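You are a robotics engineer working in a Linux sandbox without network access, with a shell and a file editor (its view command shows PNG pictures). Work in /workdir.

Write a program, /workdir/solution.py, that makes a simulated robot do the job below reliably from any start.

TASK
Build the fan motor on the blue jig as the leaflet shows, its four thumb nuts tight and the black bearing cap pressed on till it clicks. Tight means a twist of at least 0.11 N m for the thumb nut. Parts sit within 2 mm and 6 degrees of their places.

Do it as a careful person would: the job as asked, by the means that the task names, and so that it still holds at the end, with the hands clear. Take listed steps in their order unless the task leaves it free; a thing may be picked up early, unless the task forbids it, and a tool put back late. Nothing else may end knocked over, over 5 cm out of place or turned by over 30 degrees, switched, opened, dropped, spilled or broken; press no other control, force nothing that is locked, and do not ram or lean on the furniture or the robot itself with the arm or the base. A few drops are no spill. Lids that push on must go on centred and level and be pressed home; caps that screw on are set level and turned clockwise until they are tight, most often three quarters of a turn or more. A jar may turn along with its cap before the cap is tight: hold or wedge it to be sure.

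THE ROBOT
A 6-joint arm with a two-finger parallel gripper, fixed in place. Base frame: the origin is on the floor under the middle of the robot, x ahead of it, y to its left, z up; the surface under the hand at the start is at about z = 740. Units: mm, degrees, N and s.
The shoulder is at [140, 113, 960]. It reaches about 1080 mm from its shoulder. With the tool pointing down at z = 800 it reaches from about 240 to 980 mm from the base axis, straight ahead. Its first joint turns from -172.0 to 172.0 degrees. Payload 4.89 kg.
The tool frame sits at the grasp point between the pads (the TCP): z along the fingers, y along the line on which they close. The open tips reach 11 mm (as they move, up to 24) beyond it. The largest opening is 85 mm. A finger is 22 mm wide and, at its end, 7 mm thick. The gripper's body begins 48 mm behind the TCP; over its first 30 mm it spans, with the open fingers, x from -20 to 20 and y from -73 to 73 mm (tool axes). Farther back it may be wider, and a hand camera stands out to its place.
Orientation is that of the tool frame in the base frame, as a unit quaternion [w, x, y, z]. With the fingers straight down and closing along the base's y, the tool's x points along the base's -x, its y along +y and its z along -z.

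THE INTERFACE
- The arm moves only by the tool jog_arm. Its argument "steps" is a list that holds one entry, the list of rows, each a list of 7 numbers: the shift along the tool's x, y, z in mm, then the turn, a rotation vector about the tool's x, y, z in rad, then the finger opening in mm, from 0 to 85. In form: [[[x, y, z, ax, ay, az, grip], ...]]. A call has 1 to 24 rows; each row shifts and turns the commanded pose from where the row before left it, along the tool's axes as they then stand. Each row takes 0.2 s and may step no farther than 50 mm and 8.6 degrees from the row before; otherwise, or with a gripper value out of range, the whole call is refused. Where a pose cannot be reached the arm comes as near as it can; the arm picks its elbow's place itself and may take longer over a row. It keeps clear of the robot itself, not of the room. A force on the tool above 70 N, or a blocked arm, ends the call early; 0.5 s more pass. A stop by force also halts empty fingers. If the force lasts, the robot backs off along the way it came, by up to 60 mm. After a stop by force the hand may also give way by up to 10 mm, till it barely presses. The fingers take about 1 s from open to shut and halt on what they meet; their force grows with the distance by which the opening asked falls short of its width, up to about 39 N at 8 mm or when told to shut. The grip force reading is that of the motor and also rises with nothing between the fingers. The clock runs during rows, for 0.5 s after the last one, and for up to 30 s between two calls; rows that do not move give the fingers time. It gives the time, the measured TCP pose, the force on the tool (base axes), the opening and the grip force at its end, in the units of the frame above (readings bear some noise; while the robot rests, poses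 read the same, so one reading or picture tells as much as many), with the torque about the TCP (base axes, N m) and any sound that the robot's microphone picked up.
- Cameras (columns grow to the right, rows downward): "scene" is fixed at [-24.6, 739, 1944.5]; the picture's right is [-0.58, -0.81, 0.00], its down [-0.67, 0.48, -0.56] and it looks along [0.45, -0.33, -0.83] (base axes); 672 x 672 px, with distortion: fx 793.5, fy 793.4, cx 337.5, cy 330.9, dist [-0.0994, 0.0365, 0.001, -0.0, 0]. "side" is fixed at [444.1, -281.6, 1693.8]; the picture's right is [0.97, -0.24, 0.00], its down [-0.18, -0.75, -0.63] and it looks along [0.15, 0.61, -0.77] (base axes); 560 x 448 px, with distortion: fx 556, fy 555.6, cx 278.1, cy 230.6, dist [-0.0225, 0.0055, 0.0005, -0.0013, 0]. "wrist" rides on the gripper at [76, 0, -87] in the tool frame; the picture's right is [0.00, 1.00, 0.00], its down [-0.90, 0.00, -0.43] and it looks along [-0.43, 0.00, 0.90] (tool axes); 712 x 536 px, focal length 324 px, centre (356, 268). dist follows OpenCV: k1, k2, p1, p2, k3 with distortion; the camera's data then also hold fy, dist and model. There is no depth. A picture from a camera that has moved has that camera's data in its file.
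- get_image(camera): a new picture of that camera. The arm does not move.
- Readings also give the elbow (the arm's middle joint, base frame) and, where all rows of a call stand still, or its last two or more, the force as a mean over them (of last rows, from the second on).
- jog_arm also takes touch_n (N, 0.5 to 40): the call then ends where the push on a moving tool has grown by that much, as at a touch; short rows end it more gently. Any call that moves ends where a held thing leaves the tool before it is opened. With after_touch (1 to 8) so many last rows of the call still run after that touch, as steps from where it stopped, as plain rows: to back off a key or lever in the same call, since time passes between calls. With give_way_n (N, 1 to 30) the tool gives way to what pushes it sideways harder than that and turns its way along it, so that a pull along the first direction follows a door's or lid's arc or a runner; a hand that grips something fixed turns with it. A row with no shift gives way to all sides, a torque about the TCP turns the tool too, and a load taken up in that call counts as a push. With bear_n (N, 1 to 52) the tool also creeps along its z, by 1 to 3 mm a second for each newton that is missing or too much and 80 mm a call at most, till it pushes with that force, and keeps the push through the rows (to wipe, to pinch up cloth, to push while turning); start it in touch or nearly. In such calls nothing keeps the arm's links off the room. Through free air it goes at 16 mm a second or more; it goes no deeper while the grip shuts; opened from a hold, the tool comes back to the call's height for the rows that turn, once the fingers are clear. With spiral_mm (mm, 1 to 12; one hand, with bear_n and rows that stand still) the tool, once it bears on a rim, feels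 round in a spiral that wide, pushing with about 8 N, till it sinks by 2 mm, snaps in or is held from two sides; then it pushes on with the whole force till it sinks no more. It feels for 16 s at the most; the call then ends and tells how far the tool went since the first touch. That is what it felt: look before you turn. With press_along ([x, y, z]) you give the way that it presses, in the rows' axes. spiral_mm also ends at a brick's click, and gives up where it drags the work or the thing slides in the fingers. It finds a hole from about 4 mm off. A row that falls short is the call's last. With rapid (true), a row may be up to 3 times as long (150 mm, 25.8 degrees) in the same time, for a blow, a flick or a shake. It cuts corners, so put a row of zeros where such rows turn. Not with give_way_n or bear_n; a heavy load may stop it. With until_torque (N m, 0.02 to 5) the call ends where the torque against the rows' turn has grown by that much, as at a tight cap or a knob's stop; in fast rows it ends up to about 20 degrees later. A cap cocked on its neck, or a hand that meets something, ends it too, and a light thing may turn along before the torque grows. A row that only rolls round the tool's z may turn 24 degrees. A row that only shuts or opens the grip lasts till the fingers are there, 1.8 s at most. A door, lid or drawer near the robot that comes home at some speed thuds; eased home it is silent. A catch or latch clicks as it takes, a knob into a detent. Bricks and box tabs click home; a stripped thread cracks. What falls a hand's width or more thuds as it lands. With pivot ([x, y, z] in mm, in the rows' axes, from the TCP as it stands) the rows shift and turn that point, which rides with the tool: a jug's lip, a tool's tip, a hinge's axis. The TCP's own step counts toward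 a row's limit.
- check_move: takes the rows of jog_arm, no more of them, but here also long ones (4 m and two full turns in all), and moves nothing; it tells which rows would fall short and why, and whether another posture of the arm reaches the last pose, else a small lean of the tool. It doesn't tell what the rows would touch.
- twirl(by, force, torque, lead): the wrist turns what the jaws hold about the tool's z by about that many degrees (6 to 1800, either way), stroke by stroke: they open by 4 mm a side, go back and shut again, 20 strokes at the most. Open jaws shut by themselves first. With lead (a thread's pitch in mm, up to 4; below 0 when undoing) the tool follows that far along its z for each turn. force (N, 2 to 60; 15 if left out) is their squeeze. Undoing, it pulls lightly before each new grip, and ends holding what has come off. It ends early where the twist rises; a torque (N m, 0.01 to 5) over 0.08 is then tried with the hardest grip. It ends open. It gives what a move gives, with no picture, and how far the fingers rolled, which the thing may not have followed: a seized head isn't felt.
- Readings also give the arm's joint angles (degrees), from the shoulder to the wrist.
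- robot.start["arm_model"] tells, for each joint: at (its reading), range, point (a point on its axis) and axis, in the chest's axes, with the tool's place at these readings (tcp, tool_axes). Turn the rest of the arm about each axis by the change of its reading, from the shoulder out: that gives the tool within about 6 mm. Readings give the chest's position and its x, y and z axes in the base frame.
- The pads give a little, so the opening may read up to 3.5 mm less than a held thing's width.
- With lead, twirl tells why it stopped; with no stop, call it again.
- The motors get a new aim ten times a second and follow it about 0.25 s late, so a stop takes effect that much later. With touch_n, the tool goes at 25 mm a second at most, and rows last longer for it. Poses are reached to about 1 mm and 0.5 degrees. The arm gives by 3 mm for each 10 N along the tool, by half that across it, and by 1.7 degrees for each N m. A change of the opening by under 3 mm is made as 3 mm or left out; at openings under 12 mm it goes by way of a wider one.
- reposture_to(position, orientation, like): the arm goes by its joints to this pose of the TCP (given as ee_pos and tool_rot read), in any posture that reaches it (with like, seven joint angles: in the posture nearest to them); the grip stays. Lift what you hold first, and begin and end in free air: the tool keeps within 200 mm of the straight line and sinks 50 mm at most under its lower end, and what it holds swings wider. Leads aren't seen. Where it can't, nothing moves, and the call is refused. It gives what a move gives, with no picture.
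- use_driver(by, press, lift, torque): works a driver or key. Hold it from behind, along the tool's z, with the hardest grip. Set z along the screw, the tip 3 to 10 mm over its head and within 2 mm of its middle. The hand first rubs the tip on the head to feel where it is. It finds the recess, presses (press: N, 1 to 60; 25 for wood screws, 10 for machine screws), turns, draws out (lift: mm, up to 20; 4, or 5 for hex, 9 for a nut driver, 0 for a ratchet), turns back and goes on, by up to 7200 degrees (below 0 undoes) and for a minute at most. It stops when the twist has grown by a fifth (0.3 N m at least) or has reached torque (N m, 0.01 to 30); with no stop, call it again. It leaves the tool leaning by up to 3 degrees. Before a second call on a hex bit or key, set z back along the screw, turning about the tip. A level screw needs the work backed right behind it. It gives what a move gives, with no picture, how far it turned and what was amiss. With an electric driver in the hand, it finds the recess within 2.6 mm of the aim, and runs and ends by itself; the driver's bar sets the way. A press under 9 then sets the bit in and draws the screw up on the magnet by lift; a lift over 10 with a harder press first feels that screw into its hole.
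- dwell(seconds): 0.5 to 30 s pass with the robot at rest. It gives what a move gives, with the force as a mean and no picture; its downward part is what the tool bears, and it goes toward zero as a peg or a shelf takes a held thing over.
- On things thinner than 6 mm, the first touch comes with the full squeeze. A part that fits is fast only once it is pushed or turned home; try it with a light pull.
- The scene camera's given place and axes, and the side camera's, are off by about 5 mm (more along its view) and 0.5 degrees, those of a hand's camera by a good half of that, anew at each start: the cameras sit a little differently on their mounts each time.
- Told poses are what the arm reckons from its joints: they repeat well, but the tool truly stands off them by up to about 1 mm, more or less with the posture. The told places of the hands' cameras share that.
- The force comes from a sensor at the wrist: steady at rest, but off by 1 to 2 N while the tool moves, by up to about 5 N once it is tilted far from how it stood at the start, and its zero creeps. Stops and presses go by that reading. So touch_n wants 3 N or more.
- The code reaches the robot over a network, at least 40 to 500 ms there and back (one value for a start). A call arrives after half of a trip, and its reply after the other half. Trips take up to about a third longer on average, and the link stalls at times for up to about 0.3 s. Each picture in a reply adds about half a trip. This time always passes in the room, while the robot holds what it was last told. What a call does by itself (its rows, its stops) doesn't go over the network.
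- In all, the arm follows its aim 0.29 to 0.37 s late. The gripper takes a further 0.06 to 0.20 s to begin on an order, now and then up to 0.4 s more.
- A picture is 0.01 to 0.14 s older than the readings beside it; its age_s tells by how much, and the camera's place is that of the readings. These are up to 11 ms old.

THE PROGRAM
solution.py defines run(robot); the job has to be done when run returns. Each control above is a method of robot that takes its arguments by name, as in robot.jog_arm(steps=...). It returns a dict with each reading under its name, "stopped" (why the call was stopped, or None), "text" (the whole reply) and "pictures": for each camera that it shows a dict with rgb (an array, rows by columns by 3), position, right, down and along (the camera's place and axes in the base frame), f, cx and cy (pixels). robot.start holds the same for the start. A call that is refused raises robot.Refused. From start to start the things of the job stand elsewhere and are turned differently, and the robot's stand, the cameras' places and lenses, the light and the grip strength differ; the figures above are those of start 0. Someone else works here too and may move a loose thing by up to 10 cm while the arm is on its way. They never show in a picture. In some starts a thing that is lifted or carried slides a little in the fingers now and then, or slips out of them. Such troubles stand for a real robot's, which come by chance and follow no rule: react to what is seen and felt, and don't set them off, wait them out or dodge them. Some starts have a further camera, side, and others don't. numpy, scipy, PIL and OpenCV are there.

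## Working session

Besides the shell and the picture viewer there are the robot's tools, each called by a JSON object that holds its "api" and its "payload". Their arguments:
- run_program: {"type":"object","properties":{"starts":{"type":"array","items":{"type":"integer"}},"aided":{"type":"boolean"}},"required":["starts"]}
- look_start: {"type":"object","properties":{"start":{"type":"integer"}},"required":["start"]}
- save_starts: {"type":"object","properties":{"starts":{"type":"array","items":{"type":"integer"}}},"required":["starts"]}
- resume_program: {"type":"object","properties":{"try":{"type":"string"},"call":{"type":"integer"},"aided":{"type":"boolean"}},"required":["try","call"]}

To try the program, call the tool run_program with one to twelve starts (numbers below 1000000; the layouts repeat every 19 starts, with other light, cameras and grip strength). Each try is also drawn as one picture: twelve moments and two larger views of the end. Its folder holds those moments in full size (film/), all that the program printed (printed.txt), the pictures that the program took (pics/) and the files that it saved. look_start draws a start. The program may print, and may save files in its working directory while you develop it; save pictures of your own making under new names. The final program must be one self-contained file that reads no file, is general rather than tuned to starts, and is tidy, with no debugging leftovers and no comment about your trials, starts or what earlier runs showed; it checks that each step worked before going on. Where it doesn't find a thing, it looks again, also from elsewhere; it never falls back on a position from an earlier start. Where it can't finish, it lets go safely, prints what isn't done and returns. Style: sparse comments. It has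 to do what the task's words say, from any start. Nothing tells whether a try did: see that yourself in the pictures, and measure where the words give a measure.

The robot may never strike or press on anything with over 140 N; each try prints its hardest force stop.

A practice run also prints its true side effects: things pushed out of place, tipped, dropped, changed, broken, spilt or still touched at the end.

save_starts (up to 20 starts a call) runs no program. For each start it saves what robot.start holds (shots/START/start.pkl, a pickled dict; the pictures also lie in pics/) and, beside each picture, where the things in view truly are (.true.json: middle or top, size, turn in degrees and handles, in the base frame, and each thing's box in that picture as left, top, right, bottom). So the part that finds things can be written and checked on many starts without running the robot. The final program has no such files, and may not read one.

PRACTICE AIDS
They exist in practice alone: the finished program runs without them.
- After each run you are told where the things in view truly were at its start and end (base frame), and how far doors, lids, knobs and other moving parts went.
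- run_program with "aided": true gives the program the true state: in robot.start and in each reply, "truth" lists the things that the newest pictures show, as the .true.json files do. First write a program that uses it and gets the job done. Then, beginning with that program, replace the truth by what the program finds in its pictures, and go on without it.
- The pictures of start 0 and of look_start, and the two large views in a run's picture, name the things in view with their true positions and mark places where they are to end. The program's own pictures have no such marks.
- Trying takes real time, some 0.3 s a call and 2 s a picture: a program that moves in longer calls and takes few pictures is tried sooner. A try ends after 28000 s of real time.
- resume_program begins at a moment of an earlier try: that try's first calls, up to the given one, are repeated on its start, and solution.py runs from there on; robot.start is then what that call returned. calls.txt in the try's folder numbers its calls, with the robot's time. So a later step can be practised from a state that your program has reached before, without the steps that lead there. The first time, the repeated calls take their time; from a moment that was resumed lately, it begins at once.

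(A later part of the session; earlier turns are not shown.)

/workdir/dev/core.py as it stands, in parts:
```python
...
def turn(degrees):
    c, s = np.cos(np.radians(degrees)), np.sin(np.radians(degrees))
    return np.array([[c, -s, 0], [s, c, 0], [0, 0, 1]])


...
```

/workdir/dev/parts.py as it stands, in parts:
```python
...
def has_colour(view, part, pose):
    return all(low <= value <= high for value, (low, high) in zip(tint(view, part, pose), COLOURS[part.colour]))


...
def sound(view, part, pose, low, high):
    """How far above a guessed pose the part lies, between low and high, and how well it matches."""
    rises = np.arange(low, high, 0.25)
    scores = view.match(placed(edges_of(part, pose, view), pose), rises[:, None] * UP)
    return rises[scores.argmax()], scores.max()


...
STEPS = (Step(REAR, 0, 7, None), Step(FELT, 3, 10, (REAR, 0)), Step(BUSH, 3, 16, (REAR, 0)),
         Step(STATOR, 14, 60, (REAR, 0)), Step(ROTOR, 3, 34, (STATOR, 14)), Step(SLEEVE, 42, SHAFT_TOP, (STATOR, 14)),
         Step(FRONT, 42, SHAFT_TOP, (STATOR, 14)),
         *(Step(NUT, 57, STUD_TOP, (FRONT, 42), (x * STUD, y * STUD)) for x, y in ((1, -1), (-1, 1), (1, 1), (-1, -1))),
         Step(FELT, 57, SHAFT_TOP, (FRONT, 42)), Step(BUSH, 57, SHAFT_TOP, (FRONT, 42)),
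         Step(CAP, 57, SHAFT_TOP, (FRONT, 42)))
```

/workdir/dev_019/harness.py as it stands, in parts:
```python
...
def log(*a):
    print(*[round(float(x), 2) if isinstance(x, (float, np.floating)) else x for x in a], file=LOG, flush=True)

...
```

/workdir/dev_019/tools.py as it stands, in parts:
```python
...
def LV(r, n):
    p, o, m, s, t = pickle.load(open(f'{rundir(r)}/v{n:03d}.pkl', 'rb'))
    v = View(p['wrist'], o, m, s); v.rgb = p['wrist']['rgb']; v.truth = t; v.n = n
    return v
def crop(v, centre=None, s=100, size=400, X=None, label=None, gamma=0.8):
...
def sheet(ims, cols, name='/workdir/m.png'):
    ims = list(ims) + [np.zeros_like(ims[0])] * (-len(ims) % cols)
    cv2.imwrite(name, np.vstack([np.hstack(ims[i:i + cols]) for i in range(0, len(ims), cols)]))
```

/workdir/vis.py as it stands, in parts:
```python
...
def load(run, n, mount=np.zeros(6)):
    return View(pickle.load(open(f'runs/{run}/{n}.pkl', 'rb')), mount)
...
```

```bash
cd /workdir; grep -h -B1 "left the tool" runs/02*/calls.log | cut -c1-900 | head -30
```

```text
#82 jog_arm {'steps': [[[0.0, 0.0, -42.81, 0.0, 0.0, 0.0, 0.0], [0.0, 0.0, -42.81, 0.0, 0.0, -0.0, 0.0], [0.0, 0.0, -42.81, 0.0, 0.0, -0.0, 0.0], [-14.08, -39.24, 0.0, -0.0, -0.0, 0.02, 0.0], [-14.77, -38.99, 0.0, -0.0, -0.0, 0.02, 0.0], [-15.47, -38.72, 0.0, -0.0, -0.0, 0.02, 0.0], [-16.16, -38.43, 0.0, -0.0, -0.0, 0.02, 0.0], [-16.84, -38.14, 0.0, -0.0, -0.0, 0.02, 0.0]]]}
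   t: 123.0 | ee_pos: [851.7, 401.6, 901.8] | tool_rot: [0.0, -0.019, 1.0, 0.001] | force: [-0.9, 0.3, 0.1] | wrist_torque: [-0.05, -0.12, 0.0] | gripper_width: 0.0 | grasp_force: 21.7 | joint angles: [18.2, 65.0, 0.0, 24.3, 89.4, 90.0, 16.0] | elbow: [424.0, 127.0, 1139.1] | joints allow a turn about the tool's z of: [160.0, -190.0] | chest position: [-0.1, -0.1, 960.0] | chest axes: [[1.0, -0.0001, 0.0], [0.0001, 1.0, 0.0], [0.0, 0.0, 1.0]] | heard: thud | stopped in row 6: the held thing left the tool; the commanded pose is now the measured one
--
#45 jog_arm {'steps': [[[-0.02, -0.07, 16.26, 0.0, 0.0, 0.0, 19.0]]], 'touch_n': 5}
   t: 92.1 | ee_pos: [820.1, 314.7, 791.3] | tool_rot: [-0.002, -0.015, 1.0, 0.001] | force: [-0.5, 0.2, 0.5] | wrist_torque: [-0.05, -0.05, 0.01] | gripper_width: 19.5 | grasp_force: 3.6 | joint angles: [13.1, 56.6, 0.0, 57.6, 114.1, 89.8, 11.4] | elbow: [404.0, 87.0, 1194.0] | joints allow a turn about the tool's z of: [160.0, -180.0] | chest position: [-0.0, -0.0, 960.0] | chest axes: [[1.0, 0.0, 0.0], [0.0, 1.0, 0.0], [0.0, 0.0, 1.0]] | stopped in row 1: the held thing left the tool; the commanded pose is now the measured one
--
#38 jog_arm {'steps': [[[0.0, 0.0, 0.0, 0.0, 0.0, 0.0, 19.0]]]}
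   t: 59.8 | ee_pos: [750.2, 480.0, 772.9] | tool_rot: [0.0, 0.0, 1.0, 0.0] | force: [0.0, -0.3, -0.2] | mean force: [-0.04, -0.77, 0.34] | wrist_torque: [0.05, 0.0, 0.0] | gripper_width: 20.0 | grasp_force: 2.1 | joint angles: [25.7, 60.4, 0.0, 52.8, 113.3, 90.1, 25.7] | elbow: [389.9, 167.1, 1169.8] | joints allow a turn about the tool's z of: [150.0, -200.0] | chest position: [0.1, 0.1, 960.3] | chest axes: [[1.0, 0.0, 0.0], [0.0, 1.0, 0.0], [0.0, 0.0, 1.0]] | stopped in row 1: the held thing left the tool; the commanded pose is now the measured one
--
#43 jog_arm {'steps': [[[-0.01, 0.01, 16.37, 0.0, 0.0, 0.0, 19.0]]], 'touch_n': 5}
   t: 75.2 | ee_pos: [818.0, 314.6, 790.8] | tool_rot: [0.0, -0.004, 1.0, -0.001] | force: [0.6, -0.3, 1.4] | wrist_torque: [0.09, 0.05, 0.01] | gripper_width: 18.7 | grasp_force: 3.4 | joint angles: [13.2, 56.3, 0.0, 58.3, 114.6, 90.1, 12.7] | elbow: [403.1, 86.7, 1196.0] | joints allow a turn about the tool's z of: [160.0, -180.0] | chest position: [-0.1, 0.1, 959.9] | chest axes: [[1.0, 0.0, 0.0], [0.0, 1.0, 0.0], [0.0, 0.0, 1.0]] | stopped in row 1: the held thing left the tool; the commanded pose is now the measured one
--
#133 jog_arm {'steps': [[[18.04, 0.03, -0.5, -0.0, 0.0, -0.0, 0.0], [18.04, 0.04, -0.5, -0.0, 0.0, -0.0, 0.0], [18.04, 0.05, -0.5, -0.0, 0.0, -0.0, 0.0], [18.04, 0.06, -0.5, -0.0, 0.0, -0.0, 0.0], [0.0, -0.0, 5.0, -0.0, 0.0, 0.0, 0.0]]]}
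   t: 208.6 | ee_pos: [851.4, 314.6, 911.5] | tool_rot: [0.0, 0.002, 1.0, 0.001] | force: [0.4, 0.3, 0.2] | wrist_torque: [-0.02, 0.07, 0.02] | gripper_width: 17.6 | grasp_force: 1.6 | joint angles: [12.6, 55.8, 0.0, 40.8, 96.7, 89.9, 12.9] | elbow: [402.0, 84.0, 1199.0] | joints allow a turn about the tool's z of: [160.0, -180.0] | chest position: [-0.1, 0.1, 959.9] | chest axes: [[1.0, 0.0, 0.0], [0.0, 1.0, 0.0], [0.0, 0.0, 1.0]] | stopped in row 3: the held thing left the tool; the commanded pose is now the measured one
--
#24 jog_arm {'steps': [[[-0.0, 0.0, -21.99, -0.0, -0.0, -0.0, 0.0], [-0.0, 0.0, -21.99, -0.0, 0.0, -0.0, 0.0], [-0.0, 0.0, -21.99, 0.0, 0.0, -0.0, 0.0], [-0.0, 0.0, -21.99, 0.0, -0.0, -0.0, 0.0], [-0.0, 0.0, -21.99, 0.0, 0.0, -0.0, 0.0], [-0.0, 0.0, -21.99, 0.0, 0.0, -0.0, 0.0], [-15.06, -15.56, 0.0, -0.0, 0.0, -0.01, 0.0], [-14.96, -15.65, 0.0, -0.0, 0.0, -0.01, 0.0], [-14.86, -15.75, 0.0, -0.0, 0.0, -0.01, 0.0], [-14.76, -15.84, 0.0, -0.0, 0.0, -0.01, 0.0], [-14.65, -15.93, 0.0, -0.0, 0.0, -0.01, 0.0], [-14.55, -16.03, 0.0, -0.0, 0.0, -0.01, 0.0], [-14.45, -16.12, 0.0, -0.0, 0.0, -0.01, 0.0], [-14.35, -16.21, 0.0, -0.0, 0.0, -0.01, 0.0], [-14.24, -16.3, 0.0, -0.0, 0.0, -0.01, 0.0], [-14.14, -16.39, 0.0, -0.0, 0.0, -0.01, 0.0], [-14.03, -16.48, 0.0, -0.0, 0.0, -0.01, 0.0], [-13.93, -16.57, 0.0, -0.0, 0.0, -0.01, 0.0], [-13.82, -16.66, 0.0, -0.0, 0.0, -0.01, 0.0]]]}
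   t: 46.1 | ee_pos: [742.3, 265.3, 902.4] | tool_rot: [-0.002, 0.001, 1.0, 0.001] | force: [-0.1, 0.4, -0.4] | wrist_torque: [-0.05, -0.01, 0.01] | gripper_width: 47.3 | grasp_force: 0.0 | joint angles: [10.7, 37.6, 0.0, 75.2, 112.6, 89.9, 10.7] | elbow: [313.1, 55.0, 1297.0] | joints allow a turn about the tool's z of: [160.0, -180.0] | chest position: [0.0, 0.2, 959.8] | chest axes: [[1.0, -0.0001, 0.0], [0.0001, 1.0, 0.0], [0.0, 0.0, 1.0]] | heard: thud | stopped in row 19: the held thing left the tool; the commanded pose is now the measured one
--
#120 jog_arm {'steps': [[[-5.98, -1.09, -18.18, 0.0, -0.0, 0.0, 0.0], [-5.98, -1.09, -18.18, 0.0, 0.0, -0.0, 0.0], [-5.98, -1.09, -18.18, 0.0, 0.0, -0.0, 0.0], [-5.98, -1.09, -18.18, -0.0, 0.0, -0.0, 0.0], [-5.98, -1.09, -18.18, -0.0, 0.0, -0.0, 0.0], [-5.98, -1.09, -18.18, -0.0, 0.0, -0.0, 0.0], [-5.98, -1.09, -18.18, -0.0, 0.0, -0.0, 0.0], [13.74, -7.85, -5.27, -0.0, 0.0, -0.0, 0.0], [13.74, -7.85, -5.27, -0.0, 0.0, -0.0, 0.0], [13.74, -7.85, -5.27, -0.0, 0.0, -0.0, 0.0], [13.74, -7.85, -5.27, -0.0, 0.0, -0.0, 0.0], [6.36, -0.0, 16.57, -0.0, 0.0, -0.0, 0.0], [6.36, -0.0, 16.57, -0.0, 0.0, -0.0, 0.0], [6.36, -0.0, 16.57, -0.0, 0.0, -0.0, 0.0], [6.36, -0.0, 16.57, -0.0, 0.0, -0.0, 0.0], [6.36, -0.0, 16.57, -0.0, 0.0, -0.0, 0.0]]]}
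   t: 220.3 | ee_pos: [828.4, 578.8, 861.2] | tool_rot: [0.18, 0.106, 0.978, -0.02] | force: [0.0, 1.5, 0.2] | wrist_torque: [-0.22, 0.03, -0.08] | gripper_width: 8.8 | grasp_force: 0.7 | joint angles: [32.7, 74.8, 0.0, 16.6, 106.4, 104.7, 43.2] | elbow: [401.8, 227.0, 1070.9] | joints allow a turn about the tool's z of: [130.0, -210.0] | chest position: [0.0, 0.1, 959.9] | chest axes: [[1.0, 0.0, 0.0], [0.0, 1.0, 0.0], [0.0, 0.0, 1.0]] | stopped in row 5: the held thing left the tool; the commanded pose is now the measured one
```

```bash
cd /workdir; cat > dev/x5.py <<'E'
exec(open('dev/tools.py').read())
import collections
res = collections.defaultdict(list)
ims = collections.defaultdict(list)
for d in sorted(glob.glob('runs/021_start*')):
    r = '021s' + d.split('start')[1]
    txt = open(d + '/log.txt').read()
    jig = np.array(re.findall(r'jig \[(.*?)\]', txt)[-1].split(), float)
    prev = None
    for m in re.finditer(r'<(\d+)>  seated.*?\n(?:  NOT SEATED\n)?--- step (\d+)', txt):
        n, i = int(m[1]), int(m[2]) - 1
        step = STEPS[i]
        class U(pickle.Unpickler):
            def persistent_load(self, n): return n
        js = U(open(f'{d}/state{i+1}.pkl', 'rb')).load()[1]
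        motor, jig = js['motor'], js['jig']
        goal = np.array([*(motor[:2] + turn(motor[3])[:2, :2] @ step.place), jig[2] + step.seat, motor[3]])
        v = LV(r, n)
        def ev(v):
            best = max((sound(v, step.part, goal + [0, y, 0, 0], -4, 8)[::-1], y) for y in np.arange(-1.5, 1.6, .5))
            hi = max((sound(v, step.part, goal + [0, y, 0, 0], 5, 60)[::-1], y) for y in np.arange(-1.5, 1.6, .5))
            return best[0][0], best[0][1], hi[0][0], hi[0][1], has_colour(v, step.part, goal + [0, 0, best[0][1], 0])
        a = ev(v); b = ev(prev) if prev is not None else (0, 0, 0, 0, 0)
        res[i].append((*a, b[0], b[4]))
        ims[i].append(crop(v, goal[:3] + [0, 0, 10], 60, 240, label=f'{r} {i}'))
        prev = v
for i in res:
    a = np.array(res[i], float)
    print(i, STEPS[i].part.name, 'score', a[:, 0].min().round(2), np.median(a[:, 0]).round(2), 'rise', a[:, 1].min(), a[:, 1].max(), 'high', a[:, 2].max().round(2), 'col', a[:, 4].min(), '| absent', a[:, 5].max().round(2), 'col', a[:, 6].max())
sheet([ims[i][k] for i in (3, 4, 6, 11, 12, 13) for k in range(5)], 5)
E
python3 dev/x5.py
```

```text
0 rear end shield score 0.74 0.77 rise 0.5 1.75 high 0.36 col 1.0 | absent 0.0 col 0.0
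1 felt oil ring score 0.89 0.91 rise -2.0 3.0 high 0.63 col 1.0 | absent 0.52 col 1.0
2 bronze bush score 0.65 0.68 rise -3.25 1.75 high 0.5 col 1.0 | absent 0.65 col 0.0
3 wound stator score 0.3 0.5 rise -1.5 1.0 high 0.22 col 1.0 | absent 0.15 col 0.0
4 rotor score 0.52 0.56 rise -0.75 5.25 high 0.65 col 1.0 | absent 0.62 col 1.0
5 spacer sleeve score 0.61 0.65 rise -1.0 2.0 high 0.34 col 1.0 | absent 0.12 col 0.0
6 front end shield score 0.58 0.63 rise -1.75 1.0 high 0.16 col 1.0 | absent 0.12 col 1.0
7 thumb nut score 0.6 0.64 rise 2.5 4.75 high 0.66 col 1.0 | absent 0.06 col 1.0
8 thumb nut score 0.76 0.8 rise 2.75 4.25 high 0.72 col 1.0 | absent 0.11 col 0.0
9 thumb nut score 0.61 0.65 rise 2.5 4.0 high 0.53 col 1.0 | absent 0.09 col 1.0
10 thumb nut score 0.71 0.77 rise 2.25 4.5 high 0.74 col 1.0 | absent 0.09 col 0.0
11 felt oil ring score 0.57 0.66 rise -0.5 0.75 high 0.39 col 1.0 | absent 0.36 col 1.0
12 bronze bush score 0.32 0.38 rise -3.75 1.75 high 0.27 col 1.0 | absent 0.53 col 0.0
13 bearing cap score 0.42 0.48 rise -0.25 1.0 high 0.16 col 1.0 | absent 0.26 col 1.0
```

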